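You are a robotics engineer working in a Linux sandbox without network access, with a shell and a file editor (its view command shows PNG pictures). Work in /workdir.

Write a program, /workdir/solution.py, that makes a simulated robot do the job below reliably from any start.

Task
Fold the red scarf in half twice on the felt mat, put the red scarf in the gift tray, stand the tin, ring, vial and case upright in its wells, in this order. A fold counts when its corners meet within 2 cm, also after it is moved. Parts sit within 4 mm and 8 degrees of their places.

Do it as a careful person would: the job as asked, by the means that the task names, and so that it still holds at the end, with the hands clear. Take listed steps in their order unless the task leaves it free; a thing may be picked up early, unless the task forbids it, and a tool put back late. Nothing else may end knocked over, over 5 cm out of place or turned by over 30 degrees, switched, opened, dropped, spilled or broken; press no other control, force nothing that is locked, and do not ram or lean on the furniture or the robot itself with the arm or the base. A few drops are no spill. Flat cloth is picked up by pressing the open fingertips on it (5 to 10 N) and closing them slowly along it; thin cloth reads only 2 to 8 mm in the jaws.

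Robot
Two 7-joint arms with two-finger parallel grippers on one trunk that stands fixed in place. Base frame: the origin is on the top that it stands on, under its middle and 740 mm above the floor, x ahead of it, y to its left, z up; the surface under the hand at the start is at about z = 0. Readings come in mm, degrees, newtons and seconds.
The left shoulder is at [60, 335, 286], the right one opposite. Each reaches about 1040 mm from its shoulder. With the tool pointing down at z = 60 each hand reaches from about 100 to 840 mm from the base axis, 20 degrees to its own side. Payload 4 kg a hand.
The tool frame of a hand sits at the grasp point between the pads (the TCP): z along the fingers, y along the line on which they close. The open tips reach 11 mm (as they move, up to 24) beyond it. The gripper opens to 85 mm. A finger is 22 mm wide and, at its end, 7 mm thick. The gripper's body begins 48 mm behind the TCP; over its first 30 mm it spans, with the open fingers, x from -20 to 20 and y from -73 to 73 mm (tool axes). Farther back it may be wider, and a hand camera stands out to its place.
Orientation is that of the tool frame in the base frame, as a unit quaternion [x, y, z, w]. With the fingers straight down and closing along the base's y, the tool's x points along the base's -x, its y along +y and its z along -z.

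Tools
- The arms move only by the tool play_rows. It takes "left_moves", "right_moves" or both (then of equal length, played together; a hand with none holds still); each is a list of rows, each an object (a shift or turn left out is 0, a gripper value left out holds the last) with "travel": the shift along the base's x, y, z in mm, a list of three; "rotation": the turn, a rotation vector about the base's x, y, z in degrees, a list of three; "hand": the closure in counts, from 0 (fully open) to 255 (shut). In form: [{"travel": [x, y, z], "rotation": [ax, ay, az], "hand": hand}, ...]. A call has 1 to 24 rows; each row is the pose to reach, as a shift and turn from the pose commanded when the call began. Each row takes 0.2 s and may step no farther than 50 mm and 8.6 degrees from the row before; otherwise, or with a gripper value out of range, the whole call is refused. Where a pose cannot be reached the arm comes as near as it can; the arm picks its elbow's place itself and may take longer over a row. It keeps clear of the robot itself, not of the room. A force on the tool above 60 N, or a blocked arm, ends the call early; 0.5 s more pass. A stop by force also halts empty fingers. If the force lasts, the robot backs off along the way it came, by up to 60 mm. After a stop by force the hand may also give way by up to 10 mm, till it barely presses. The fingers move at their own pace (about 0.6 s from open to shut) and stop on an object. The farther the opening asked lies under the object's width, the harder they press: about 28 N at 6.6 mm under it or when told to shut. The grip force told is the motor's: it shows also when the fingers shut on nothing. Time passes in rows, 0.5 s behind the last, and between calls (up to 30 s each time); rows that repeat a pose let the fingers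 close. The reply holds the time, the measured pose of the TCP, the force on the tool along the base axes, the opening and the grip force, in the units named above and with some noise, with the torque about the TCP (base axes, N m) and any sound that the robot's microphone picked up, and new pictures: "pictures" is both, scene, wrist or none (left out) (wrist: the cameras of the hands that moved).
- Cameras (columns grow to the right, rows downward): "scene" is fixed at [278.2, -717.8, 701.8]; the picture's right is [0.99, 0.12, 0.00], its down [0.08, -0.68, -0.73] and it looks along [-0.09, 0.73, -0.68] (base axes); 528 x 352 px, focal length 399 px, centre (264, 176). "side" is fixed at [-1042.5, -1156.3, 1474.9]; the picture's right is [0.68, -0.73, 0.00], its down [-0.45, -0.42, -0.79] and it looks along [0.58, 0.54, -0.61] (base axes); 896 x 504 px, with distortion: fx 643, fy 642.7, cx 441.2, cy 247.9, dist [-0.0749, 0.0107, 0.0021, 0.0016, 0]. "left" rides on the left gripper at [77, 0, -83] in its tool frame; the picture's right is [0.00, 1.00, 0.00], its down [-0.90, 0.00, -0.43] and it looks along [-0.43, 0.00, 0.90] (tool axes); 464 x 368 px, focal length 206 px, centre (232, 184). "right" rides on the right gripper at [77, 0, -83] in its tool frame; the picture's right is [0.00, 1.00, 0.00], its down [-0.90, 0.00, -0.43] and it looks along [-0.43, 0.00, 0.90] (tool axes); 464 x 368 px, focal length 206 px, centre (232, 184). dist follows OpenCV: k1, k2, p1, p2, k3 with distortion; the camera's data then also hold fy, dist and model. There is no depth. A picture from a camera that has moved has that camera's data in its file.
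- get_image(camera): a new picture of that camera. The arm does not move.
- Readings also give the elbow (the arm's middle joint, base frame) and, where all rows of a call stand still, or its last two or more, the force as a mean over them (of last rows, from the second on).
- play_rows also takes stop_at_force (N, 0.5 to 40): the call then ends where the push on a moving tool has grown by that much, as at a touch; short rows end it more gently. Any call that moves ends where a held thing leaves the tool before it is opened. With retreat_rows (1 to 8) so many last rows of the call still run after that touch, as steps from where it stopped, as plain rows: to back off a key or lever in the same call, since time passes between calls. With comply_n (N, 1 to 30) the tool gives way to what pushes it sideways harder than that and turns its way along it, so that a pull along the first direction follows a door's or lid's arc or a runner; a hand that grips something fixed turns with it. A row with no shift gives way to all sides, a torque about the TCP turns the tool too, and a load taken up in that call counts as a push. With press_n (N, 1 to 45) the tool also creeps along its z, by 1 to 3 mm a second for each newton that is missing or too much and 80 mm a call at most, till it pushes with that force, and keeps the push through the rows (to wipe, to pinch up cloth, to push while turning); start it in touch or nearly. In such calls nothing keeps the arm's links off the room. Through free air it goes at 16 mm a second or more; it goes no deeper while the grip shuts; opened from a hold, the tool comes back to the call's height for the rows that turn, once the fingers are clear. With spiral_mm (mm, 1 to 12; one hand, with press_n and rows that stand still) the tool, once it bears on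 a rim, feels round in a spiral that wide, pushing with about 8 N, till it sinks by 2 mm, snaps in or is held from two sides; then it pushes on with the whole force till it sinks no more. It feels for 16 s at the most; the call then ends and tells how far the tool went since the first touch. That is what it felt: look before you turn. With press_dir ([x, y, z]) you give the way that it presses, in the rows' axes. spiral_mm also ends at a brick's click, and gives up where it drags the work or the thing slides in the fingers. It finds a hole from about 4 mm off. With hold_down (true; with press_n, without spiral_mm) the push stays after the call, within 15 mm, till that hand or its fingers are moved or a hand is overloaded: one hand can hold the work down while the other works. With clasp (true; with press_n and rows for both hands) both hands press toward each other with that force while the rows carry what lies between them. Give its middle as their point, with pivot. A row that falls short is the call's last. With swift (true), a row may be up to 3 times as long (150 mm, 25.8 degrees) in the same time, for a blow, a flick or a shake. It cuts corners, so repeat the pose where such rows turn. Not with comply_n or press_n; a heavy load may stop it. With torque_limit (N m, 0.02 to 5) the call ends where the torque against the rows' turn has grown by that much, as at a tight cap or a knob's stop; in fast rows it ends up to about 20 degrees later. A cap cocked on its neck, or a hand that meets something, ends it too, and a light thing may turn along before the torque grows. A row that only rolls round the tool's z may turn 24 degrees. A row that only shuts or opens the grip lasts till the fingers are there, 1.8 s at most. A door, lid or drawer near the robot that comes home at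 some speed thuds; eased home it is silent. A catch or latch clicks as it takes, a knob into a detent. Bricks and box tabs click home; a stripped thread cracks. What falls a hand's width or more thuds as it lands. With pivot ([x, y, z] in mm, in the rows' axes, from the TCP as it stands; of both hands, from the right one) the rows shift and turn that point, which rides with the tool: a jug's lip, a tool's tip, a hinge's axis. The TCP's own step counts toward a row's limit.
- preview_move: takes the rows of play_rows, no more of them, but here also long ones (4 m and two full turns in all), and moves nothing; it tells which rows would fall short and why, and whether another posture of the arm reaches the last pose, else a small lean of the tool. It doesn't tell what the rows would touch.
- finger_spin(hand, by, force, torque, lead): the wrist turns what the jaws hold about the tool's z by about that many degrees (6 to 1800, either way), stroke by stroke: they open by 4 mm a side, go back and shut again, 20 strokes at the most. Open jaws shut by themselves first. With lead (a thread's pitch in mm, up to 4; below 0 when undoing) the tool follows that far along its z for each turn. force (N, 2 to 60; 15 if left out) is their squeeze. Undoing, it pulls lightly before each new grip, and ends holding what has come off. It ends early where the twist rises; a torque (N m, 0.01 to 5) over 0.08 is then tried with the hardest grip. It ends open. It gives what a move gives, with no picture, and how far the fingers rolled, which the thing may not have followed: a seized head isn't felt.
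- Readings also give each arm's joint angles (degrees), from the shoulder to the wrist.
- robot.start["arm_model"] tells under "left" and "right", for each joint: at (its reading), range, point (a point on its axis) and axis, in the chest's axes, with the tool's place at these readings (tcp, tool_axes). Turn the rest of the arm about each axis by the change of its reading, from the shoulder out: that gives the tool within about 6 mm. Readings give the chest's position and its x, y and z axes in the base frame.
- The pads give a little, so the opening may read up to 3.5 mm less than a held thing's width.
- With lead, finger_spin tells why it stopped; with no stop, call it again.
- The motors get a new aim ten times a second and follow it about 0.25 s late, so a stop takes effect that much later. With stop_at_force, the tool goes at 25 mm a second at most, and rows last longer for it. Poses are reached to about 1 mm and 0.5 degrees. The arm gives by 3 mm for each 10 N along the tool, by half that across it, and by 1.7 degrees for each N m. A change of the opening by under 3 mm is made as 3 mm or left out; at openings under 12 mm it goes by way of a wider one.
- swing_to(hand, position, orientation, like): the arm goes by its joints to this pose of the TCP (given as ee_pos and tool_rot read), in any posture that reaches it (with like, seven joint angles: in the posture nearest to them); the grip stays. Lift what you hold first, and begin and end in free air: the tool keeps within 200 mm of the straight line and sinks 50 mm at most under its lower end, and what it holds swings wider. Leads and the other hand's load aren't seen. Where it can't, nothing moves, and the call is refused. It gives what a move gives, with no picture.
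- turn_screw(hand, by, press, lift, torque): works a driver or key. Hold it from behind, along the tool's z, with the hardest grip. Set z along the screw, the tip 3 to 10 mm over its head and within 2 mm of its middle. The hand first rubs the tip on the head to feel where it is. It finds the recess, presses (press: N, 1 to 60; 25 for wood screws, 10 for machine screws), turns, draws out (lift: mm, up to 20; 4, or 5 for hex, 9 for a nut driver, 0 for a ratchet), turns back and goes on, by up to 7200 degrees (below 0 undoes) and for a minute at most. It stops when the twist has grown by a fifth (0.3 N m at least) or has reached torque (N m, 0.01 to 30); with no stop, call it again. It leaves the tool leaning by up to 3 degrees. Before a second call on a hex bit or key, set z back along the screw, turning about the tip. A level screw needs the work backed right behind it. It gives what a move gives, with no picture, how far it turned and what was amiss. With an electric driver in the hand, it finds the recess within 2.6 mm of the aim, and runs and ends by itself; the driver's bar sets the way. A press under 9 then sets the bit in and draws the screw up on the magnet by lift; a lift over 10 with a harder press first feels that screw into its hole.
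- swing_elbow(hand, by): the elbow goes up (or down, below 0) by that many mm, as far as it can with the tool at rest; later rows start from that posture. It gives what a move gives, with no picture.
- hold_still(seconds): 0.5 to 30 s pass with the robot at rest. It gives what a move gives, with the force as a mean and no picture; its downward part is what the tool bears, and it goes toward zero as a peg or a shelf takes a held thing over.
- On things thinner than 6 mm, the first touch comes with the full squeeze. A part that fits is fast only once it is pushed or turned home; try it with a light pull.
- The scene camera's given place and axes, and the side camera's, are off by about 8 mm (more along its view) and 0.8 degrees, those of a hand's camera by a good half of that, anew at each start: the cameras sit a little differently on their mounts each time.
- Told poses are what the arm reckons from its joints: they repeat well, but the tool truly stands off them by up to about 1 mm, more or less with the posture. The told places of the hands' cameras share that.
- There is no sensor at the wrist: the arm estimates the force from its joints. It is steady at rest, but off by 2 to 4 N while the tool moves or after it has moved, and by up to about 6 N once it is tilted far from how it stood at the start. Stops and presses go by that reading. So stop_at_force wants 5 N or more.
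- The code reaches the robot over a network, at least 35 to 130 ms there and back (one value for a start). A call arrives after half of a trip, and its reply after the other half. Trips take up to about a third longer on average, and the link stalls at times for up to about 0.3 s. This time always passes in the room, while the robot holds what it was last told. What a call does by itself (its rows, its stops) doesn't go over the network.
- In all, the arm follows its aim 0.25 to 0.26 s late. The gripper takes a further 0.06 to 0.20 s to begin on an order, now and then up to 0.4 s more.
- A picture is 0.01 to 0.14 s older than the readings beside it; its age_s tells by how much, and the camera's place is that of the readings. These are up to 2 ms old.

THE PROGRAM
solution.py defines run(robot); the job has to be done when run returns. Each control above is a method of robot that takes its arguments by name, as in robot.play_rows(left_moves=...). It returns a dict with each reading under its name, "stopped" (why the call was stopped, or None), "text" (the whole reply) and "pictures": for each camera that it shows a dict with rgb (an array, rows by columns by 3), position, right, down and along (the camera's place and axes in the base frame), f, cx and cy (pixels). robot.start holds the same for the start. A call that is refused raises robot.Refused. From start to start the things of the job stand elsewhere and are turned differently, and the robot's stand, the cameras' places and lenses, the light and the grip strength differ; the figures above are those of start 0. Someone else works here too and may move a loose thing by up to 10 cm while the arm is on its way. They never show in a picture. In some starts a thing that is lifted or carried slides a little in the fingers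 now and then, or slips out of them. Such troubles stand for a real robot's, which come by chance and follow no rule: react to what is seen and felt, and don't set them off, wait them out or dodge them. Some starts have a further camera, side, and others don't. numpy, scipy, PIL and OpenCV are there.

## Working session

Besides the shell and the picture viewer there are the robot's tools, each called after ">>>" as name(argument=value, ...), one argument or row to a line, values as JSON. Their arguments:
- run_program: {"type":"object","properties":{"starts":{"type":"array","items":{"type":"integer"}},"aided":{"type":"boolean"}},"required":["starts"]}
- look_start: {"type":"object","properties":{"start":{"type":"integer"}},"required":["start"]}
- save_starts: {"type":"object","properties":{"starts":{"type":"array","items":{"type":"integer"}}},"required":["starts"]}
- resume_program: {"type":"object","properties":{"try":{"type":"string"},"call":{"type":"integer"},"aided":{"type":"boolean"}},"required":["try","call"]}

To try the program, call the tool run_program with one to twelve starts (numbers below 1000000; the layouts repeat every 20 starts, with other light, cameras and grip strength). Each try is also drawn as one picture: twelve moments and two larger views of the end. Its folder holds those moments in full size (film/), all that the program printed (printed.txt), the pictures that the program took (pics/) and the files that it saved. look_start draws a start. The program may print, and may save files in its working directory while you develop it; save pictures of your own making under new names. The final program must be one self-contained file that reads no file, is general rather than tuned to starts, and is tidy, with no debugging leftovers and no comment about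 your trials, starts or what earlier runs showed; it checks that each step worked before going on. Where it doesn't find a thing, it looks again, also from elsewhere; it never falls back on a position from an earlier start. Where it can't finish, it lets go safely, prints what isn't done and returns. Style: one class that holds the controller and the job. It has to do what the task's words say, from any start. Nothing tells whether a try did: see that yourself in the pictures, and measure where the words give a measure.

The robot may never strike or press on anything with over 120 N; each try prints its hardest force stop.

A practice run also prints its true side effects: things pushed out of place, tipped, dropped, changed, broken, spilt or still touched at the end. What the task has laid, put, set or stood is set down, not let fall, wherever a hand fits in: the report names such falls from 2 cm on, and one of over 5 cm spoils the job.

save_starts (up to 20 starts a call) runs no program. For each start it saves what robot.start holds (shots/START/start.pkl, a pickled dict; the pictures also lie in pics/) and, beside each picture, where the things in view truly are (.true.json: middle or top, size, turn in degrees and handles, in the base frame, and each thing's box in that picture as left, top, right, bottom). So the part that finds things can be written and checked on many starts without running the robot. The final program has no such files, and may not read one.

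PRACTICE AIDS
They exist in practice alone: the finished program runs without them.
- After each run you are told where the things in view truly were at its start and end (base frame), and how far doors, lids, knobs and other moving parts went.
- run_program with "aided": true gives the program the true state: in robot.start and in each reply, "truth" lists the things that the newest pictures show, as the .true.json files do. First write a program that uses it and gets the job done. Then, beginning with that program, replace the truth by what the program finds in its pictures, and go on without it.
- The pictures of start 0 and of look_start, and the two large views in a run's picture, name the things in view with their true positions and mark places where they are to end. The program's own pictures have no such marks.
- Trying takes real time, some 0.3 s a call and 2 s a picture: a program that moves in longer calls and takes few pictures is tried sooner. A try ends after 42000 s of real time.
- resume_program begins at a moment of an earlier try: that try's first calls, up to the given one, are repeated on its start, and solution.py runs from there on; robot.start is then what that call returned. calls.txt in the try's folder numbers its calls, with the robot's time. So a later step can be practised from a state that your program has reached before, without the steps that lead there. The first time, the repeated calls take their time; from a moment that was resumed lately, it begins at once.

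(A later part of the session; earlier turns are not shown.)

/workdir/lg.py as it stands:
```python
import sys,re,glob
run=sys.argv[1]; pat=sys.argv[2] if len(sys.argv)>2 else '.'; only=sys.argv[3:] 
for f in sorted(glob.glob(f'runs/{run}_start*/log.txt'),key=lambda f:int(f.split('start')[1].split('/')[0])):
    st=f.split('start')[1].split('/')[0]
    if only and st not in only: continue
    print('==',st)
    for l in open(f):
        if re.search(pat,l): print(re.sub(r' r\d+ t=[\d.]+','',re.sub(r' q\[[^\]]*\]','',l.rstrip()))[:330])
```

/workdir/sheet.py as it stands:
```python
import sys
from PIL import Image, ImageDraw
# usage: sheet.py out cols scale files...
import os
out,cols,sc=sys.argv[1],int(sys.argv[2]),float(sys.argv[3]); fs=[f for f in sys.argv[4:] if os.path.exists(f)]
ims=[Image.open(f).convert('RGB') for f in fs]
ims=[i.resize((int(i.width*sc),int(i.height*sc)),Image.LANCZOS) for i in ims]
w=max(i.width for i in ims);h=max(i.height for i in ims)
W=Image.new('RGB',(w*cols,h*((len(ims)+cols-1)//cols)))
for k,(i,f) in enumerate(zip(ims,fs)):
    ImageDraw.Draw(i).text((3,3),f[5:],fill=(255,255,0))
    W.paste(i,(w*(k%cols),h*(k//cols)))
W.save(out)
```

```bash
cd /workdir && cat dev/p2_vision.py
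```

```text
    # ------------------------------------------------------------------ pictures

    @staticmethod
    def develop(picture):
        """A view: the picture's tones and the camera as the arm tells it."""
        rgb = np.asarray(picture["rgb"], np.float32)
        logs = np.log(cv2.GaussianBlur(rgb, (0, 0), 0.6) + 6)
        return {"tones": np.dstack([logs.mean(2), logs[..., 0] - logs[..., 1], logs[..., 2] - logs[..., 1]]),
                "redness": rgb[..., 0] - rgb[..., 1],
                "told": (np.array(picture["position"], float),
                         np.array([picture[k] for k in ("right", "down", "along")], float).T),
                "f": picture["f"], "centre": np.array([picture["cx"], picture["cy"]]) - 0.5}

    @staticmethod
    def mounted(view, mount):
        """The view with its camera corrected by a shift and a turn on its mount."""
        eye, axes = view["told"]
        return dict(view, eye=eye + axes @ mount[:3], axes=axes @ Rot.from_rotvec(np.radians(mount[3:])).as_matrix())

    def look(self, side):
        reply = self.rows({side: [{}]}, pictures="wrist")
        return self.mounted(self.develop(reply["pictures"][side]), self.mount[side])

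    @staticmethod
    def project(view, points):
        local = (points - view["eye"]) @ view["axes"]
        return view["f"] * local[..., :2] / np.maximum(local[..., 2:], 1e-3) + view["centre"]

    @staticmethod
    def ground(view, pixels, z):
        """Where the rays through these pixels meet the level z; rays that do not go down end far away."""
        rays = np.c_[(pixels - view["centre"]) / view["f"], np.ones(len(pixels))] @ view["axes"].T
        return view["eye"][:2] + rays[:, :2] * (z - view["eye"][2]) / np.minimum(rays[:, 2:], -1e-3)

    @staticmethod
    def sample(image, pixels):
        """Values between the pixels; NaN outside the picture."""
        if image.ndim == 3:
            return np.stack([Job.sample(image[..., k], pixels) for k in range(3)], -1)
        return map_coordinates(image, [pixels[..., 1], pixels[..., 0]], order=1, cval=np.nan)

    @staticmethod
    def heading(angle):
        return np.array([np.cos(np.radians(angle)), np.sin(np.radians(angle))])

    @staticmethod
    def bearing(vector):
        return float(np.degrees(np.arctan2(vector[1], vector[0])))

    @staticmethod
    def turned(vectors, angle):
        c, s = Job.heading(angle)
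        return np.asarray(vectors, float) @ np.array([[c, s], [-s, c]])

    # ------------------------------------------------------------------ seeing the scarf

    @staticmethod
    def cloth(view):
        """Mask of the largest red patch, with the dots of its pattern filled."""
        tones = view["tones"]
        red = ((tones[..., 1] > 0.65) & (tones[..., 2] > -0.25)).astype(np.uint8)
        red = cv2.morphologyEx(red, cv2.MORPH_CLOSE, np.ones((9, 9), np.uint8))
        patches = cv2.findContours(red, cv2.RETR_EXTERNAL, cv2.CHAIN_APPROX_NONE)[0]
        mask = np.zeros_like(red)
        if patches:
            cv2.drawContours(mask, [max(patches, key=cv2.contourArea)], 0, 1, -1)
        return mask

    def hem(self, view):
        """Pixels, to a fraction, at which the scarf borders on the mat."""
        contours = cv2.findContours(self.cloth(view), cv2.RETR_EXTERNAL, cv2.CHAIN_APPROX_NONE)[0]
        if not contours or len(contours[0]) < 40:
            return np.empty((0, 2))
        border = contours[0][:, 0].astype(float)
        along = np.roll(border, -4, 0) - np.roll(border, 4, 0)
        outward = np.c_[-along[:, 1], along[:, 0]] / np.maximum(np.linalg.norm(along, axis=1), 1e-6)[:, None]
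        probes = border[:, None] + np.arange(-3, 3.01, 0.5)[:, None] * outward[:, None]
        redness, tones = self.sample(view["redness"], probes), self.sample(view["tones"], probes)
        inner, outer = redness[:, :3].max(1), redness[:, -1]
        on_mat = ((tones[:, -1, 0] > tones[:, 0, 0] - 0.35) & (tones[:, -1, 1] < 0.25) & (tones[:, -1, 2] > -0.35)
                  & (inner - outer > 20))
        share = np.clip((redness - outer[:, None]) / np.maximum(inner - outer, 1)[:, None], 0, 1)
        return (border + (0.5 * share[:, 3:].sum(1) - 1.75)[:, None] * outward)[on_mat]

    def flat_scarf(self, views):
        """Rough middle and angle of the flat scarf, or None unless all of it shows."""
        points = np.vstack([self.ground(v, self.hem(v), MAT) for v in views]).astype(np.float32)
        if len(points) < 100:
            return None
        middle, size, angle = cv2.minAreaRect(points)
        if np.abs(np.array(size) - SCARF).max() > 30:
            return None
        return np.r_[middle, (angle + 45) % 90 - 45]

    def calibrate(self, views, square):
        """Finds the camera's mount and the scarf's square that agree best with its hem in all views."""
        hems = [self.hem(v)[::2] for v in views]

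        def misfit(x):
            points = np.vstack([self.ground(self.mounted(v, x[:6]), h, MAT) for v, h in zip(views, hems)])
            return np.r_[np.abs(self.turned(points - x[6:8], -x[8])).max(1) - x[9] / 2, x[:3] / 5, x[3:6] / 0.5]

        rough = least_squares(misfit, np.r_[np.zeros(6), square, SCARF], loss="soft_l1", f_scale=5)
        fine = least_squares(misfit, rough.x, loss="cauchy", f_scale=0.6)
        errors = np.split(np.abs(fine.fun[:-6]), np.cumsum([len(h) for h in hems])[:-1])
        return fine.x[:6], fine.x[6:9], max(np.percentile(e, 70) for e in errors if len(e))

    # ------------------------------------------------------------------ seeing rigid things
    # A thing is drawn as edge points: place, direction, and the mix of tones that rises by 1 to the right of it.

    @staticmethod
    def arc(radius, z, rise, middle=(0.0, 0.0), toward=0.0, span=360.0, count=32):
        angles = np.radians(toward + ((np.arange(count) + 0.5) / count - 0.5) * span)
        c, s = np.cos(angles), np.sin(angles)
        return np.c_[middle[0] + radius * c, middle[1] + radius * s, np.full(count, z), -s, c, np.zeros(count),
                     np.tile(rise, (count, 1))]

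    @staticmethod
    def stroke(start, end, rise, count=8):
        start, span = np.array(start, float), np.subtract(end, start)
        return np.c_[start + np.linspace(0.14, 0.86, count)[:, None] * span,
                     np.tile(np.r_[span / np.linalg.norm(span), rise], (count, 1))]

    def flanks(self, radius, height, toward, rise):
        """The two sides of an upright cylinder that is seen from this bearing; the tones rise inward."""
        flank = radius * self.heading(toward + 90)
        return np.vstack([self.stroke(np.r_[flank, height], np.r_[flank, 0], rise, 6),
                          self.stroke(np.r_[-flank, 0], np.r_[-flank, height], rise, 6)])

    def square(self, side, z, rises, middle=(0.0, 0.0)):
        corners = [np.r_[self.heading(90 * k - 45) * side / 2 ** 0.5 + middle, z] for k in range(5)]
        return np.vstack([self.stroke(a, b, rise, 10) for a, b, rise in zip(corners, corners[1:], rises)])

    def drawing(self, name, eye):
        """The edges of a thing, in its own frame, that a camera at eye sees."""
        if name == "tin":
            return np.vstack([self.arc(24.1, 25.0, -BLUE / 0.13 - LIGHT / 0.3), self.arc(20.5, 25.0, -RED / 0.08)])
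        near = self.bearing(eye)
        if name == "ring":
            return np.vstack([self.arc(10.55, 26.3, LIGHT / 0.3, count=24), self.flanks(16.2, 25, near, (RED - BLUE) / 0.1),
                              self.arc(15.2, 1.0, (BLUE - RED) / 0.15, toward=near, span=170, count=12),
                              self.arc(16.2, 25.0, (BLUE - RED) / 0.08, toward=near + 180, span=170, count=6)])
        if name == "vial":
            return np.vstack([self.arc(8.6, 31.3, (-RED - 0.2 * LIGHT) / 0.2, toward=near, span=130, count=16),
                              self.arc(9.85, 41.4, -LIGHT / 0.15, toward=near, span=170, count=12),
                              self.flanks(11.1, 30, near, -(RED + 0.2 * LIGHT) / 0.15)])
        if name == "case":
            walls = [eye[:2] @ self.heading(90 * k) > 22 + 0.05 * eye[2] for k in range(4)]
            return self.square(44.0, 29.0, [-LIGHT / 0.3 if shows else (RED - BLUE) / 0.35 for shows in walls])
        edges = [self.stroke((106, 41.4, INSERT_TOP), (-106, 41.4, INSERT_TOP), (LIGHT - RED) / 0.3, 24)]
        for part, (width, _, place) in PARTS.items():
            if part in self.done:
                seat = np.r_[place, 0, WELL_FLOOR, np.zeros(6)]
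                edges.append(self.drawing(part, eye - seat[:3]) + seat)
            elif part == self.astray:
                continue
            elif part == "case":
                edges.append(self.square(width + 2, INSERT_TOP, [LIGHT / 0.12] * 4, (place, 0)))
            else:
                edges.append(self.arc(width / 2 + 1, INSERT_TOP, LIGHT / 0.12, (place, 0)))
        return np.vstack(edges)

    @staticmethod
    def attitude(pose):
        return Rot.from_euler("zyx", pose[:2:-1], degrees=True)

    def seen_edges(self, view, name, pose):
        return self.drawing(name, self.attitude(pose).inv().apply(view["eye"] - pose[:3]))

    def imaged(self, view, edges, pose):
        """Pixels of the edge points of a thing at this pose, and the normals there."""
        turn = self.attitude(pose).as_matrix().T
        points = edges[:, :3] @ turn + pose[:3]
        pixels = self.project(view, points)
        along = self.project(view, points + 0.5 * edges[:, 3:6] @ turn) - pixels
        return pixels, np.c_[-along[:, 1], along[:, 0]] / np.maximum(np.linalg.norm(along, axis=1), 1e-9)[:, None]

    def contrast(self, view, edges, pixels, normals):
        step = self.sample(view["tones"], pixels + normals) - self.sample(view["tones"], pixels - normals)
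        return np.nan_to_num((step * edges[:, 6:]).sum(-1))

    def snap(self, view, name, pose, reach):
        """Slides a thing's drawing over the picture by up to reach pixels; gives the best pose and its support."""
        edges = self.seen_edges(view, name, pose)
        pixels, normals = self.imaged(view, edges, pose)
        grid = np.arange(-reach, reach + 0.1, max(1.0, reach / 8))
        shifts = np.stack(np.meshgrid(grid, grid), -1).reshape(-1, 2)
        support = np.clip(self.contrast(view, edges, pixels + shifts[:, None], normals), -1, 1).mean(1)
        level = pose[2] + edges[:, 2].mean()
        anchor = self.project(view, np.r_[pose[:2], level])
        place = self.ground(view, anchor + shifts[[support.argmax()]], level)[0]
        return np.r_[place, pose[2:]], support.max()

    def fit(self, views, name, pose, free=None, reaches=(4, 2)):
        """Draws a thing onto the nearest edges in the views; gives its pose and the share of it that shows."""
        pose = np.array(pose, float)
        free = list(free or ((0, 1, 5) if name in ("case", "insert") else (0, 1)))
        for reach in reaches:
            matches = []
            for view in views:
                edges = self.seen_edges(view, name, pose)
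                pixels, normals = self.imaged(view, edges, pose)
                steps = np.arange(-reach - 0.5, reach + 0.51, 0.5)
                rise = self.contrast(view, edges, pixels + steps[:, None, None] * normals, normals)
                best = (rise * np.exp(-0.5 * (steps[:, None] / reach) ** 2))[1:-1].argmax(0) + 1
                before, peak, after = (rise[best + k, np.arange(len(best))] for k in (-1, 0, 1))
                nudge = np.clip(0.25 * (after - before) / np.maximum(2 * peak - before - after, 1e-6), -0.5, 0.5)
                matches.append((view, edges, pixels + (steps[best] + nudge)[:, None] * normals, normals,
                                np.sqrt(np.clip(peak, 0, 1))))

            def misfit(change, start=pose, matches=matches):
                trial = start.copy()
                trial[free] += change
                return np.concatenate([((self.imaged(v, e, trial)[0] - found) * n).sum(1) * weight
                                       for v, e, found, n, weight in matches] + [change / 100])

            pose[free] += least_squares(misfit, np.zeros(len(free)), loss="cauchy", f_scale=reach / 5).x
        rises = [self.contrast(v, e, *self.imaged(v, e, pose)) for v, e, *_ in matches]
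        return pose, float(np.clip(np.concatenate(rises), -1, 1).mean())

    def find_insert(self, view):
        """Pose of the purple insert, its y toward the tray's bay, or None."""
        tones = view["tones"]
        purple = ((tones[..., 1] > 0.17) & (tones[..., 1] < 0.55) & (tones[..., 2] > 0.11)).astype(np.uint8)
        purple = cv2.morphologyEx(purple, cv2.MORPH_OPEN, np.ones((3, 3), np.uint8))
        for patch in cv2.findContours(purple, cv2.RETR_EXTERNAL, cv2.CHAIN_APPROX_NONE)[0]:
            points = self.ground(view, patch[:, 0].astype(float), INSERT_TOP).astype(np.float32)
            middle, size, angle = cv2.minAreaRect(points)
            if 180 < max(size) < 230 and 50 < min(size) < 100:
                angle += 90 * (size[1] > size[0])
                starts = [self.snap(view, "insert", np.r_[middle, 0, 0, 0, (a + 180) % 360 - 180], 8)[0]
                          for a in (angle, angle + 180)]
                pose, support = max((self.fit([view], "insert", p) for p in starts), key=lambda found: found[1])
                if support > 0.35:
                    return pose
        return None

    def in_tray_frame(self, point):
        return self.turned(point[:2] - self.insert[:2], -self.insert[5])

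    def on_table(self, place):
        """Whether a part could stand here: round the tray, clear of it and of the robot's posts."""
        x, y = self.in_tray_frame(place)
        return (abs(x) < 450 and -300 < y < 260 and not (abs(x) < 115 and -50 < y < 262)
                and min(np.linalg.norm(place - post[:2]) for post in (self.chest, self.shoulder["right"])) > 60)

    def blobs(self, view, name, level):
        """Places, on this level, of the patches that have a part's colour and size; the clearest first."""
        tone, size, _, reds, blues = CUES[name]
        size *= view["f"] / (view["eye"][2] - level)
        cue = (view["tones"] @ tone).astype(np.float32)
        peaks = cv2.GaussianBlur(cue, (0, 0), 0.5 * size) - cv2.GaussianBlur(cue, (0, 0), 1.2 * size)
        _, red, blue = cv2.split(cv2.GaussianBlur(view["tones"], (0, 0), 1.0))
        tinted = (reds[0] < red) & (red < reds[1]) & (blues[0] < blue) & (blue < blues[1])
        rows, columns = np.nonzero((peaks == maximum_filter(peaks, 7)) & (peaks > 0.02) & tinted)
        return self.ground(view, np.c_[columns, rows][np.argsort(-peaks[rows, columns])].astype(float), level)

    def find_part(self, view, name, allowed):
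        """Pose and support of the likeliest upright part at the places on the table that are allowed."""
        reach = round(12 * view["f"] / (view["eye"][2] - CUES[name][2]))
        yaws = range(0, 90, 10) if name == "case" else (0,)
        places = [place for place in self.blobs(view, name, CUES[name][2]) if self.on_table(place) and allowed(place)]
        starts = [self.snap(view, name, np.r_[place, 0, 0, 0, yaw], reach)
                  for place in places[:36 // len(yaws)] for yaw in yaws]
        fits = [self.fit([view], name, pose) for pose, _ in sorted(starts, key=lambda start: -start[1])[:3]]
        return max(fits, key=lambda found: found[1], default=(None, 0.0))
```

```bash
cd /workdir && cat dev/wrap.py; cat dev/full_wrapper.py; cat solution.py; cat dev/exp11.py | head -90; cat dev/build.py; cat cl.sh pl.sh
```

```text
"""Logging subclass for practice runs; the truth is only written down, never used."""
import os,time,pickle,sys,traceback,numpy as np
from PIL import Image
import core
from core import *
_f=open('log.txt','w')
def log(*a): _f.write(' '.join(str(x) for x in a)+'\n'); _f.flush()
import re
START=int((re.findall(r'start(\d+)',os.getcwd()) or [0])[-1])
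def ri(v): return str(np.round(np.array(v,float)).astype(int).tolist()).replace(' ','')
def r1(v): return str(np.round(np.array(v,float),1).tolist()).replace(' ','')
NAMES=dict(tin='hair pin tin',ring='wooden scarf ring',vial='glitter vial',case='brooch case')
SKIP={'call','rows','follow','move','press','grip','travel','round_shoulder','swing','rise','view_from','look','carry_cloth','<listcomp>','<dictcomp>','<genexpr>'}
class W(Job):
    n=0
    def __init__(s,robot):
        super().__init__(robot); s.truth={}; s.note(robot.start); s.last={}
    def note(s,o):
        for x in o.get('truth',[]) or []: s.truth[x['name']+('_top' if 'top' in x else '')]=dict(x,n=s.n)
    def tag(s):
        f=sys._getframe(2)
        while f.f_code.co_name in SKIP: f=f.f_back
        return f.f_code.co_name
    def call(s,name,**k):
        t=time.time(); s.n+=1; tag=s.tag()
        try: o=super().call(name,**k)
        except s.robot.Refused as e:
            log(f'[{s.n} {tag} {name}] REFUSED',e); raise
        line=f"[{s.n} {tag} {name.replace('play_rows','')}] r{time.time()-t:.0f} t={o.get('clock')}"
        for h in SIDES:
            if h+'_moves' in k or k.get('hand')==h: line+=f" {h[0]}{r1(o[h+'_ee_pos'])} F{ri(o[h+'_contact_force'])} w{o[h+'_width']} g{o[h+'_grip_force']:.0f} q{ri(o[h+'_joint angles'])}"
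        s.note(o)
        for x in o.get('truth',[]) or []:
            if x['name']=='red scarf': d=f" S{ri(x['own_corners'])} top{x['top_z']:.0f} op{x['lies_open']}"
            elif x['name'] in NAMES.values() or (x['name']=='gift tray' and 'centre' in x): d=f" {x['name'].split()[-1]}{ri(x['centre'])}y{x['yaw']:.0f}t{x['tilt']:.0f}"
            else: continue
            if s.last.get(x['name'])!=d: line+=d; s.last[x['name']]=d
        log(line,*[l for l in o['text'].split('\n') if not l.startswith(('clock','left_','right_','chest','left joints allow','right joints allow','left mean','right mean','picture'))])
        for cam,p in (o.get('pictures') or {}).items():
            f=f'v{s.n:03d}_{tag}_{cam}'; Image.fromarray(np.asarray(p['rgb'],np.uint8)).save(f+'.png')
            pickle.dump({**{a:b for a,b in p.items() if a!='rgb'},'ee':o.get(cam+'_ee_pos'),'rot':o.get(cam+'_tool_rot'),'w':o.get(cam+'_width'),'truth':s.truth,'mount':s.mount.get(cam),'insert':s.insert,'done':list(s.done),'astray':s.astray},open(f+'.pkl','wb'))
        return o
    def corners(s): return np.array(s.truth['red scarf']['own_corners']) if 'red scarf' in s.truth else None
    def spread(s,name,ref=None):
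        C=s.corners()
        if C is None: return
        t=s.truth['red scarf']; D=max(np.linalg.norm(C[i]-C[j]) for i in range(4) for j in range(i))
        log('R',name,ri(C[:,:2]-(C[:,:2].mean(0) if ref is None else ref)),'z',ri(C[:,2]),'max',round(D),'top',round(t['top_z']),'op',t['lies_open'])
    def study_scarf(s,side,views):
        super().study_scarf(side,views); log('R scarf',side,r1(s.scarf[side]),'mount',r1(s.mount[side]))
    def ridge(s,h,o):
        r=super().ridge(h,o); log('R ridge',h,round(r,1),s.width(h)); return r
    def pinch(s,spots,*a):
        log('R var',s.strength['left'],s.strength['right']); super().pinch(spots,*a); log('R pinch',[s.width(h) for h in spots],'g',[s.now[h+'_grip_force'] for h in spots])
    def left_behind(s,spot):
        r=super().left_behind(spot); s.spread(f'lifted {int(r)} w{s.width("right")}'); return r
    def report_bay(s,x,y): log('R bay',ri([x.min(),x.max(),y.min()-BAY,y.max()-BAY]))
    def cloth_only(s):
        try:
            s.survey(); O,a=s.fold_once(); s.stow_scarf(s.fold_again(O,a),a)
        except (RuntimeError,s.robot.Refused) as e: s.let_go(); print(e)
    def fold_once(s):
        O,a=super().fold_once(); C=s.corners()
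        if C is not None: log('R lay1',ri(C[:,:2]-O),'d',ri((C[0]-C[3])[:2]),ri((C[1]-C[2])[:2]))
        return O,a
    def flip_shift(s,far,near,*a):
        r=super().flip_shift(far,near,*a); log('R seen',r1(far),r1(near),'shift',r1(r)); return r
    def fold_again(s,*a):
        r=super().fold_again(*a); s.spread('flip',r); return r
    def stow_scarf(s,*a):
        try: super().stow_scarf(*a)
        finally: s.spread('tray')
    def study_wells(s):
        v=super().study_wells(); tr=s.truth.get('gift tray'); out=[]
        for name in PARTS:
            t=s.truth.get(NAMES[name])
            if t and tr and (name in s.done or name==s.astray): out.append(f"{name}{'+' if name in s.done else '-'}{ri(np.array(t['centre'])-np.r_[tr['centre'][:2]+s.turned([PARTS[name][2],-107],tr['yaw']+90),8+PARTS[name][1]/2])}t{t['tilt']:.0f}")
        log('R wells',r1(s.insert[[0,1,5]]),*out); return v
    def plan(s,name,*a):
        r=super().plan(name,*a); log('R plan',name,ri(a[0][:2]),ri(r)); return r
    def report(s,name,expected,pose,support):
        t=s.truth.get(NAMES[name])
        log('R',sys._getframe(1).f_code.co_name,name,'seen',r1((pose-expected)[:3]) if pose is not None else None,round(support,2),*(['true',r1(np.array(t['centre'])-[0,0,PARTS[name][1]/2]-expected[:3]),'tilt',t['tilt']] if t else []))
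    def let_go(s):
        log('R FAIL',traceback.format_exc().strip().split('\n')[-1]); super().let_go()
    def parts_only(s):
        try:
            s.survey(); s.stand_parts()
            s.rise('right',220.)
        except (RuntimeError,s.robot.Refused) as e: s.let_go(); print(e)
import sys; sys.path.insert(0,'/workdir/dev')
from wrap import *
def run(robot): W(robot).work()
import sys; sys.path.insert(0,'/workdir/dev')
from exp11 import *
def run(robot): narrow(resumed(robot,G))
from exp8 import *
class G(W):
    def setup(s):
        C=s.corners(); s.c=np.array([C[:,0].max(),C[:,1].min()]); s.u=s.heading(135)
    def P(s,run,w=64,roll=8,dz=0.): return s.blade(s.c,135.,run,w,roll,dz)
    def free(s,pts,step=4.,name=''):
        rows=[]
        for a,b in zip(pts,pts[1:]):
            rows+=list(np.linspace(a,b,max(1,int(np.ceil((np.abs(np.subtract(b,a))/(step,8,3,step)).max())))+1)[1:])
        here,back=s.pos('right'),s.ori('right').inv()
        if hasattr(s,'cmd'): here,back=s.cmd[0],s.cmd[1].inv()
        s.rows({'right':[{'hand':s.counts(q[1]),'travel':(s.P(*q)[0]-here).tolist(),'rotation':np.degrees((s.P(*q)[1]*back).as_rotvec()).tolist()} for q in rows]},**({'pictures':'wrist'} if name else {}))
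        s.cmd=s.P(*rows[-1])
        if name: state(s,s.c,name+str(ri(s.now['right_contact_force'])))
    def land(s,a):
        s.travel('right',*s.P(*a[:3],35),grip=a[1]); s.move({'right':[s.P(*a[:3],3)]},step=14.)
    def push(s,pts,force,name=''):
        s.plough(s.c,135.,pts,force)
        if name: s.look('right'); state(s,s.c,name)
    def finish(s):
        s.shut(['right']); spot=s.pos('right')
        s.move({'right':[spot+np.r_[s.u*run,up] for run,up in ((3,15),(20,40),(55,55))]},step=15.); s.left_behind(135.)
def ride(s,roll=3.5,w=84):
    s.setup(); s.land((-8,w,roll))
    s.free([(-8,w,roll,3),(-8,w,roll,-1),(16,w,roll,-1)],name='in')
    s.free([(16,w,roll,-1),(24,w,roll,1.5)],name='up1')
    s.free([(24,w,roll,1.5),(32,w,roll,4)],name='up2')
    s.free([(32,w,roll,4),(40,w-8,6,-1)],name='down')
    s.push([(40,w-8,6),(74,32,8),(94,12,0),(100,6,0)],10.,'close'); s.finish()
def blow(s,roll=8,w=64,runup=50,end=48,swift=False,dz=-1.5):
    s.setup(); s.land((-runup,w,roll)); s.free([(-runup,w,roll,3),(-runup,w,roll,dz)])
    stops=[end] if swift else [end-49,end]
    s.rows({'right':[{'travel':np.r_[s.u*(r+runup),0].tolist()} for r in stops+[end]]},pictures='wrist',**({'swift':True} if swift else {})); state(s,s.c,'blow'+str(ri(s.now['right_contact_force'])))
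    s.push([(end,w,roll),(74,32,8),(94,12,0),(100,6,0)],10.,'close'); s.finish()
def clamp(s,roll=5.,w=84,dive=15,h=2.0,F=26.,fast=True):
    s.setup(); state(s,s.c,'start'); log('R runs',ri((s.corners()[:,:2]-s.c)@s.u),'lat',ri((s.corners()[:,:2]-s.c)@s.heading(225))); s.land((-8,w,roll))
    s.free([(-8,w,roll,3),(-8,w,roll,-.5),(2,w,roll,-.3),(dive-2,w,roll,h),(dive,w,roll,-1.5)],step=4.)
    s.rows({'right':[{}]*4},press_n=F,press_dir=[0,0,-1],pictures='wrist'); state(s,s.c,'clamped')
    s.rows({'right':[{'travel':np.r_[s.u*d,0].tolist()} for d in ((15,30,30) if fast else (5,10,15,20,25,30))]},press_n=F,press_dir=[0,0,-1],pictures='wrist'); state(s,s.c,'dragged')
    s.push([(dive+30,w,roll),(74,32,7.8),(94,12,0),(100,6,0)],12.,'close'); s.finish()
def stepon(s,roll=2.,w=84,at=14,F=24.,F2=12.,align=None):
    s.setup(); log('R runs',ri((s.corners()[:,:2]-s.c)@s.u),'lat',ri((s.corners()[:,:2]-s.c)@s.heading(225)))
    s.travel('right',*s.P(at,w,roll,35),grip=w); s.move({'right':[s.P(at,w,roll,5),s.P(at,w,roll,1)]},step=10.)
    s.rows({'right':[{}]*5},press_n=F,press_dir=[0,0,-1],pictures='wrist'); state(s,s.c,'clamped')
    s.rows({'right':[{'travel':np.r_[s.u*d,0].tolist()} for d in (15,30,30)]},press_n=F,press_dir=[0,0,-1],pictures='wrist'); state(s,s.c,'dragged')
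    s.push([(at+30,w,roll),(74,32,4)],F2,'half'); s.push([(74,32,4),(94,12,0),(100,6,0)],F2,'close'); s.finish()
def pump(s,strokes,roll=3.5,w=64,at=13,F=11.,close=True):
    s.setup(); log('R runs',ri((s.corners()[:,:2]-s.c)@s.u),'lat',ri((s.corners()[:,:2]-s.c)@s.heading(225)))
    s.travel('right',*s.P(at,w,roll,35),grip=w); s.move({'right':[s.P(at,w,roll,5),s.P(at,w,roll,1)]},step=10.)
    s.rows({'right':[{}]*5},press_n=F,press_dir=[0,0,-1],pictures='wrist'); state(s,s.c,'clamped')
    v=s.heading(225); T=lambda a,l=0.:{'travel':np.r_[s.u*a+v*l,0].tolist()}
    for i,k in enumerate(strokes):
        if i:
            s.rows({'right':[T(-a) for a in (14,28,40,40)]},press_n=7.,press_dir=[0,0,-1])
            s.rows({'right':[{}]*3},press_n=F,press_dir=[0,0,-1],pictures='wrist'); state(s,s.c,'back')
        if k=='swift': s.rows({'right':[T(40),T(40)]},swift=True,pictures='wrist')
        else: s.rows({'right':{'slow':[T(a) for a in (8,16,24,32,40)],'wig':[T(4,16),T(14,-16),T(24,16),T(34,-16),T(40)],
            'left':[T(10,15),T(20,30),T(30,15),T(40)],'right':[T(10,-15),T(20,-30),T(30,-15),T(40)]}[k]},press_n=F,press_dir=[0,0,-1],pictures='wrist')
        state(s,s.c,k)
    if close: s.push([(at+40,w,roll),(74,32,5)],F,'half'); s.push([(74,32,5),(94,12,0),(100,6,0)],F,'close'); s.finish()
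def ending(s,F=36.,r=1.5,w=34):
    s.setup(); s.land((-8,64,7.8)); s.press({'right':[{}]*4},10.)
    s.push([(-8,64,7.8),(42,64,7.8)],10.,'nudge'); s.push([(42,64,7.8),(106-w,w,7.8)],10.,'half')
    s.push([(106-w,w,7.8),(106-w,w,r)],14.)
    s.rows({'right':[{}]*4},press_n=F,press_dir=[0,0,-1],pictures='wrist'); state(s,s.c,'rock')
    s.squeeze(['right'],w,15.,F); s.rows({'right':[{}]*3},press_n=8.,press_dir=[0,0,-1],pictures='wrist'); state(s,s.c,'pinched')
    s.squeeze(['right'],15.,5.,8.); s.finish()
def narrow(s,roll=5.5,w=42,at=12,F=30.):
    s.setup(); log('R runs',ri((s.corners()[:,:2]-s.c)@s.u),'lat',ri((s.corners()[:,:2]-s.c)@s.heading(225)))
    s.travel('right',*s.P(at,w,roll,35),grip=w); s.move({'right':[s.P(at,w,roll,5),s.P(at,w,roll,1)]},step=10.)
    s.rows({'right':[{}]*5},press_n=F,press_dir=[0,0,-1],pictures='wrist'); state(s,s.c,'clamped')
    s.rows({'right':[{'travel':np.r_[s.u*d,0].tolist()} for d in (20,40,40)]},press_n=F,press_dir=[0,0,-1],pictures='wrist'); state(s,s.c,'dragged')
    s.push([(at+40,w,roll),(at+40+w-14,14,3),(at+40+w-6,6,0)],14.,'close'); s.finish()
import glob,os
d=os.path.dirname(os.path.abspath(__file__))
open(d+'/core.py','w').write(''.join(open(f).read() for f in sorted(glob.glob(d+'/p[0-9]_*.py'))))
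python3 lg.py $1 '^R (var|ridge|pinch|lay1|flip|lifted|bay|tray|FAIL)' | sed 's/ op 0.*//; s/^R //; s/^lay1 .* d /lay1 /; s/RuntimeError: //; s/ g \[.*//' | awk '/^==/{printf "\n%s",$2; next} /^(var|pinch|lay1)/{$1=""; printf "%s;",$0; next} /^ridge/{printf " %s%s",substr($2,1,1),$3; next} /^bay/{printf " %s",$0; next} {printf "\n   %s",$0}'; echo
for f in runs/$1_start*/log.txt; do s=${f#*start}; s=${s%/*}; echo "$s: $(grep -c '^R plan' $f) plans $(grep -c ' search \].* t=' $f) search $(grep -c 'left the tool' $f) slips $(grep -c spiral $f) spiral; $(grep '^R wells' $f | head -1 | cut -d' ' -f3) $(grep '^R wells' $f | tail -1 | cut -d' ' -f3-) $(grep -E 'FAIL|REFUSED' $f | cut -c1-120)"; done
```

```bash
cd /workdir
cat dev/exp8.py | head -30; sed -n 1,25p dev/exp.py; ls runs/148_start66 | head -60; python3 lg.py 148 'fold_again|outline_from|^R (flip|seen|lay1)' 66 | cut -c1-260
```

```text
from exp7 import *
def state(s,corner,name):
    inward=s.heading(135); side=s.heading(225)
    R=s.ori('right'); w=s.width('right'); y=R.apply([0,1,0]); y*=np.sign(y[:2]@inward)
    face=s.pos('right')+R.apply(UP)*s.tip(w)-y*w/2; C=s.corners()
    log('R',name,'run',round((face[:2]-corner)@inward),'w',round(w),'r',round(np.degrees(np.arcsin(y[2])),1),'z',round(face[2],1),'a',ri((C[:,:2]-face[:2])@inward),'l',ri((C[:,:2]-face[:2])@side),'z',r1(C[:,2]),'top',round(s.truth['red scarf']['top_z']))
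def script(s,segs,name='',steps=(6,6,7,8,3),corner=None):
    """segs: first (run,w,roll); then (force,[stations]) pressed, or ('hop',lift,station,force)"""
    if corner is None: corner=s.corners()[0,:2]-REL[START]
    inward=s.heading(135); side=s.heading(225)
    S=lambda r: np.array((*(corner+r[0]*inward+(r[3] if len(r)>3 else 0)*side),135.+(r[4] if len(r)>4 else 0),r[1],r[2]))
    a=S(segs[0]); start,rot=s.blade(a[:2],*a[2:]); s.rise('right',60.)
    log('R',START,name)
    s.travel('right',start+35*UP,rot,grip=a[3]); s.move({'right':[(start+1.5*UP,rot)]}); s.press({'right':[{}]*5},segs[1][0])
    for seg in segs[1:]:
        start,rot=s.blade(a[:2],*a[2:])
        if seg[0]=='hop':
            b=S(seg[2]); pos,turn=s.blade(b[:2],*b[2:]); here=s.pos('right'); R=s.ori('right')
            up=np.array([0,0,seg[1]]); d=pos-start; rv=np.degrees((turn*rot.inv()).as_rotvec())
            s.rows({'right':[{'travel':up.tolist()}]*2+[{'travel':(up+d*f).tolist(),'rotation':(rv*f).tolist()} for f in (.5,1,1)]})
            s.rows({'right':[{}]*6},press_n=seg[3],press_dir=[0,0,-1],pictures='wrist'); a=b; state(s,corner,'hop'); continue
        if seg[0]=='step':   # ('step',depth,w,roll,force)
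            R=s.ori('right'); w=s.width('right'); y=R.apply([0,1,0]); y*=np.sign(y[:2]@inward)
            run=((s.pos('right')+R.apply(UP)*s.tip(w)-y*w/2)[:2]-corner)@inward
            a=S((run+seg[1],seg[2],seg[3])); pos,turn=s.blade(a[:2],*a[2:]); back=s.blade(*(lambda b:(b[:2],*b[2:]))(S((run-2,seg[2],seg[3]))))[0]
            s.move({'right':[(back+2*UP,turn),back+12*UP,pos+12*UP,pos+3*UP]},step=6.)
            s.rows({'right':[{}]*6},press_n=seg[4],press_dir=[0,0,-1],pictures='wrist'); state(s,corner,'step'); continue
        if seg[0]=='hover':
            z0=s.pos('right')[2]; b=S(seg[2]); pos,turn=s.blade(b[:2],*b[2:]); d=pos-start
            s.rows({'right':[{'travel':[0,0,0.3*seg[4]+seg[1]]}]*2}); e=z0+seg[1]-s.pos('right')[2]
"""Cloth experiments with the truth as input."""
from wrap import *
class X(W):
    def setup(s):
        C=s.corners(); sq=np.r_[C[:,:2].mean(0),0.]; s.scarf={h:sq for h in SIDES}
        for h in SIDES: s.rise(h,250.,grip=85.)
        for h,sg in SIDES.items(): s.swing(h,*s.leaning(h,[380.,sq[1]+sg*200,250.],180.))
    def fold1(s,way=-1,hx=None):
        middle=s.scarf['left'][:2]; Y={'left':270. if way<0 else 90.,'right':270.}
        spots={h:(middle+[0,sg*PINCH],Y[h]+6) for h,sg in SIDES.items()}
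        for h,(p,y) in spots.items(): s.travel(h,np.r_[p,130.],s.tool(y))
        empty=list(SIDES)
        for _ in range(3):
            s.pinch({h:spots[h] for h in empty},33.,42.,4.)
            empty=[h for h in SIDES if s.width(h)<1.]
            if not empty: break
            s.move({h:[s.pos(h)+25*UP] for h in empty}); s.grip(empty,33.)
        both=lambda W:{h:[s.leaning(h,np.r_[p+[0,sg*HALF],z],Y[h],90.) for p,z in W] for h,sg in SIDES.items()}
        hang=np.array([hx or (590. if way<0 else 310.),middle[1]+np.clip(100-middle[1],-55,110)])
        s.carry_cloth(both([(middle,100),(middle,235),((middle+hang)/2,235),(hang,235)]),35.)
        s.rows({h:[{}]*5 for h in SIDES})
        d=np.array([way,0.])
        s.carry_cloth(both([(hang+d*r,z) for r,z in ((30,222),(55,190),(255,50),(280,36))]),25.)
        O=hang+d*280; C=s.corners(); log('R lay1',ri((C[:,:2]-O)*[-way,1]))
        return O
calls.txt
film
film.png
log.txt
pics
printed.txt
solution.py
v006_survey_left.pkl
v006_survey_left.png
v007_survey_right.pkl
v007_survey_right.png
v010_study_scarf_left.pkl
v010_study_scarf_left.png
v012_study_scarf_left.pkl
v012_study_scarf_left.png
v014_study_scarf_left.pkl
v014_study_scarf_left.png
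v016_study_scarf_left.pkl
v016_study_scarf_left.png
v019_study_scarf_right.pkl
v019_study_scarf_right.png
v021_study_scarf_right.pkl
v021_study_scarf_right.png
v023_study_scarf_right.pkl
v023_study_scarf_right.png
v025_study_scarf_right.pkl
v025_study_scarf_right.png
v033_ridge_left.pkl
v033_ridge_left.png
v034_ridge_right.pkl
v034_ridge_right.png
v043_outline_from_right.pkl
v043_outline_from_right.png
v051_outline_from_right.pkl
v051_outline_from_right.png
v064_left_behind_right.pkl
v064_left_behind_right.png
v069_outline_from_right.pkl
v069_outline_from_right.png
v080_left_behind_right.pkl
v080_left_behind_right.png
v085_outline_from_right.pkl
v085_outline_from_right.png
v098_left_behind_right.pkl
v098_left_behind_right.png
v103_outline_from_right.pkl
v103_outline_from_right.png
== 66
R lay1 [[159,179],[155,-181],[161,-183],[160,177]] d [-1,2] [-6,2]
[40 fold_again ] r[309.9,-98.7,36.0] F[1,1,0] w25.6 g0 S[[469,242,3],[465,-118,3],[471,-120,4],[471,240,4]] top23 op0.49
[41 fold_again ] r[304.4,-99.1,110.4] F[0,0,0] w25.6 g0
[42 outline_from ] r[460.7,-37.9,239.5] F[-1,0,-1] w85.2 g0
[43 outline_from ] r[460.3,-37.8,239.2] F[0,0,-1] w85.2 g0
R seen [159.6,180.0] [161.5,-181.5] shift [4.3,-0.3]
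[44 fold_again ] r[419.4,-399.4,240.0] F[1,1,-1] w85.2 g0 S[[469,242,3],[465,-118,3],[471,-120,4],[471,240,4]] top23 op0.5
[45 fold_again ] l[441.3,-7.6,139.7] F[0,1,0] w1.6 g20 S[[526,61,3],[469,-111,3],[475,-112,4],[510,47,3]] top132 op0.31
[46 fold_again ] l[313.5,-98.9,39.7] F[0,0,2] w1.6 g21 S[[465,-121,5],[469,-111,3],[473,-113,4],[463,-117,4]] top27 op0.25
[47 fold_again ] l[314.0,-98.9,39.8] F[0,0,0] w25.6 g0 S[[473,-116,4],[469,-111,3],[473,-113,4],[464,-117,4]] top26 op0.25
[48 fold_again ] l[390.1,3.1,190.8] F[-1,0,0] w25.6 g0 S[[472,-116,4],[469,-111,3],[473,-113,4],[464,-117,4]] top26 op0.25
[50 outline_from ] r[421.0,-99.0,130.3] F[1,-1,-1] w85.2 g0
[51 outline_from ] r[421.0,-98.9,130.3] F[1,-1,-1] w85.2 g0
R flip [[0,1],[-3,6],[1,4],[-8,0]] z [4,3,4,4] max 10 top 26 op 0.25
[68 outline_from ] r[422.1,-97.2,129.4] F[0,1,-1] w84.8 g0
[69 outline_from ] r[422.2,-97.2,129.2] F[0,1,-1] w84.8 g0
[84 outline_from ] r[393.7,-128.3,129.9] F[0,0,-1] w84.8 g0
[85 outline_from ] r[393.9,-128.3,129.6] F[0,0,-1] w84.8 g0
[102 outline_from ] r[383.0,-150.9,129.9] F[1,0,-1] w85.2 g0
[103 outline_from ] r[383.1,-150.9,129.7] F[1,0,-1] w85.2 g0
```

```bash
cd /workdir && python3 sheet.py /tmp/s.png 2 1.5 runs/148_start66/v043_outline_from_right.png runs/148_start66/v051_outline_from_right.png; grep -n "def resumed" -A22 dev/exp*.py | head -40; sed -n 1,40p dev/exp13.py; ls /workdir; head -3 runs/148_start66/calls.txt | cut -c1-200
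```

```text
dev/exp.py:124:def resumed(robot):
dev/exp.py-125-    base=pickle.load(open('/workdir/shots/0/start.pkl','rb'))
dev/exp.py-126-    class R:
dev/exp.py-127-        def __getattr__(s,k): return getattr(robot,k)
dev/exp.py-128-    r=R(); r.start={**base,**robot.start}; b=X(r); b.inward=135.; b.scarf={h:np.array([400,353,0.]) for h in SIDES}
dev/exp.py-129-    b.rows({'right':[{}]},pictures='scene')
dev/exp.py-130-    return b
dev/exp.py-131-RUN=int(re.findall(r'/(\d+)_start',os.getcwd())[-1])
dev/exp.py-132-def curl(s,push=6.,path=((4,4),(8,9),(14,14)),lean=2.,F=6.):
dev/exp.py-133-    tip,mean=s.tipspot(); u=np.r_[s.heading(s.inward),0]; hinge=np.cross(u,UP)
dev/exp.py-134-    rot=Rot.from_rotvec(-hinge*np.radians(lean))*s.tool(225.)
dev/exp.py-135-    p=np.r_[tip,MAT]-u*(7+4)-rot.apply(UP)*24
dev/exp.py-136-    s.travel('right',p+90*UP,rot,grip=0.); s.state('before',tip)
dev/exp.py-137-    s.move({'right':[(p+a*UP,rot) for a in (30,1.5)]}); s.press({'right':[{}]*4},F)
dev/exp.py-138-    inner=s.turned(s.corners()[:,:2]-tip,-s.inward)[:,0].max()
dev/exp.py-139-    s.press({'right':[{'travel':(u*(4+inner+push)*f).tolist()} for f in (.25,.5,.75,1,1)]},F); s.state('pushed',tip)
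dev/exp.py-140-    s.rows({'right':[{'travel':(u*a+UP*z).tolist()} for a,z in path]}); s.state('curled',tip); s.look('right')
dev/exp.py-141-    s.move({'right':[s.pos('right')-u*25]}); s.state('left',tip); s.look('right')
dev/exp.py-142-X.curl=curl
--
dev/exp4.py:3:def resumed(robot,cls=W):
dev/exp4.py-4-    base=pickle.load(open('/workdir/shots/0/start.pkl','rb'))
dev/exp4.py-5-    class R:
dev/exp4.py-6-        def __getattr__(s,k): return getattr(robot,k)
dev/exp4.py-7-    r=R(); r.start={**base,**robot.start}; b=cls(r); b.scarf={h:np.array([400,353,0.]) for h in SIDES}
dev/exp4.py-8-    b.rows({'right':[{}]},pictures='scene')
dev/exp4.py-9-    return b
dev/exp4.py-10-def flip(s,O,slope=26,rho=.9,drift=50,lift=.7,yaw1=90,step=25,chunks=1,extra=(),endz=40,z0=36,ypow=1,tilt=0,name=''):
dev/exp4.py-11-    at=lambda x,y,z: np.r_[O+[x,y],z]
dev/exp4.py-12-    P=s.corners()[:,:2]-O; M=P*[1,-1]
dev/exp4.py-13-    def note(t):
dev/exp4.py-14-        Q=s.corners()-np.r_[O,0]; log('R',t,'d0',ri(Q[0,:2]-M[0]),'d3-d0',ri(Q[3,:2]-M[3]-Q[0,:2]+M[0]),'z',ri(Q[[0,3],2]),'d1',ri(Q[1,:2]-P[1]),'top',s.truth['red scarf']['top_z'],'w',s.width('left'))
dev/exp4.py-15-    log('R var',name,'pre',ri(P[0]-P[3]))
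dev/exp4.py-16-    path=[]
dev/exp4.py-17-    for ph in np.arange(1,13)/12:
dev/exp4.py-18-        bulge,d=rho*HALF*np.sin(np.pi*ph),drift*ph
dev/exp4.py-19-        ahead,up=bulge*s.heading(slope)+(d,lift*d)
dev/exp4.py-20-        path.append((at(ahead,HALF*np.cos(np.pi*ph)+2*ph,z0+up),s.tool(270-(270-yaw1)*ph**ypow,tilt*ph)))
dev/exp4.py-21-    for k,c in enumerate(np.array_split(np.arange(12),chunks)):
dev/exp4.py-22-        s.carry_cloth({'left':[path[i] for i in c]+([at(0,2-HALF,endz)] if chunks==1 and not extra else [])},step)
from exp6 import *
import glob
class S(W):
    def setup(s,src='148'):
        d=pickle.load(open(sorted(glob.glob(f'/workdir/runs/{src}_start{START}/v0[45]*outline_from_right.pkl'))[1],'rb'))
        s.mount['right']=d['mount']; s.insert=d['insert']; s.scarf={h:np.array([400,s.insert[1]+537,0.]) for h in SIDES}
    def abreast(s,middle,z,angle,half,roll=0.,width=0.):
        """Poses of both hands side by side on a line; they lean apart, and farther where their reach asks."""
        along,across=np.r_[s.heading(angle),0],np.r_[s.heading(angle-90),0]
        tilts,rolls=np.mgrid[10:37,-40:41].reshape(2,-1).astype(float); poses={}
        for side,sign in SIDES.items():
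            tip=np.r_[middle,z]+sign*half*along
            t,r=np.radians([sign*tilts,rolls])[...,None]
            wrists=tip+(WRIST+24)*(np.sin(t)*along+np.cos(t)*(np.sin(r)*across+np.cos(r)*UP))
            reach=np.linalg.norm(wrists-s.shoulder[side],axis=1)
            cramp=np.max([NEAR-reach,reach-FAR,(300 if side=='left' else 240)-wrists[:,0],0*reach],0)
            k=np.argmin(100*cramp+(rolls-roll)**2+tilts**2)
            rot=Rot.from_rotvec(along*np.radians(rolls[k]))*s.tool(180+angle,sign*tilts[k])
            poses[side]=(tip-s.tip(width)*rot.apply(UP),rot)
        return poses
    def both(s,stations): 
        P=[s.abreast(*q) for q in stations]; return {h:[p[h] for p in P] for h in SIDES}
    def rel(s,name,turn=0.):
        C=s.corners(); t=s.truth['red scarf']; D=max(np.linalg.norm(C[i]-C[j]) for i in range(4) for j in range(i))
        P=s.turned(C[:,:2]-C[:,:2].mean(0),-turn)
        log('R',name,ri(P),'z',ri(C[:,2]),'max',round(D),'top',round(t['top_z']),'w',s.width('left'),s.width('right'))
    def spine(s,depth=42.,force=8.,roll=2.5,layroll=25.):
        c=s.corners()[:,:2].mean(0); s.rel('before')
        view=s.view_from('right',s.within('right',c+[-80,130],250,660),200.,180.)
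        o=s.cloth_outline(view,12.); top=o[:,1].max(); band=o[np.abs(o[:,1]-top+28)<12]; x0,x1=band[:,0].min(),band[:,0].max()
        e=o[(o[:,1]>top-25)&(o[:,0]>x0+20)&(o[:,0]<x1-15)]; k=np.polyfit(e[:,0],e[:,1],1); angle=np.degrees(np.arctan(k[0]))
        xm=(x0+x1)/2+1; half=(x1-x0)/2-19; apex=np.array([xm,np.polyval(k,xm)])
        log('R spine',ri([x0,x1]),r1(apex),r1(angle),r1(half),'len',round(apex[1]-c[1]))
        n=s.heading(angle+90); W0=depth+8; half=max(half,59.)
        def at(w,above): return (apex+n*(w/2-depth),MAT+3.5+above,angle,half,roll,w)
        for h in ('right','left'):
            pos,rot=s.abreast(*at(W0,90))[h]; s.rise(h,pos[2]); log('R travel',h,s.travel(h,pos,rot,grip=W0))
        log('R down',s.move(s.both([at(W0,20),at(W0,1.5)]),step=25.))
        s.press({h:[{}]*4 for h in SIDES},force); s.rows({h:[{}] for h in SIDES},pictures='both'); s.rel('landed')
        p0=s.abreast(*at(W0,0))
an.py
cl.sh
dev
lab.py
lg.py
pics
pl.sh
pred.py
runs
sheet.py
shots
solution.py
start0
tbl.py
tr.sh
1 1.6 s play_rows
2 2.4 s play_rows
3 3.9 s play_rows
```

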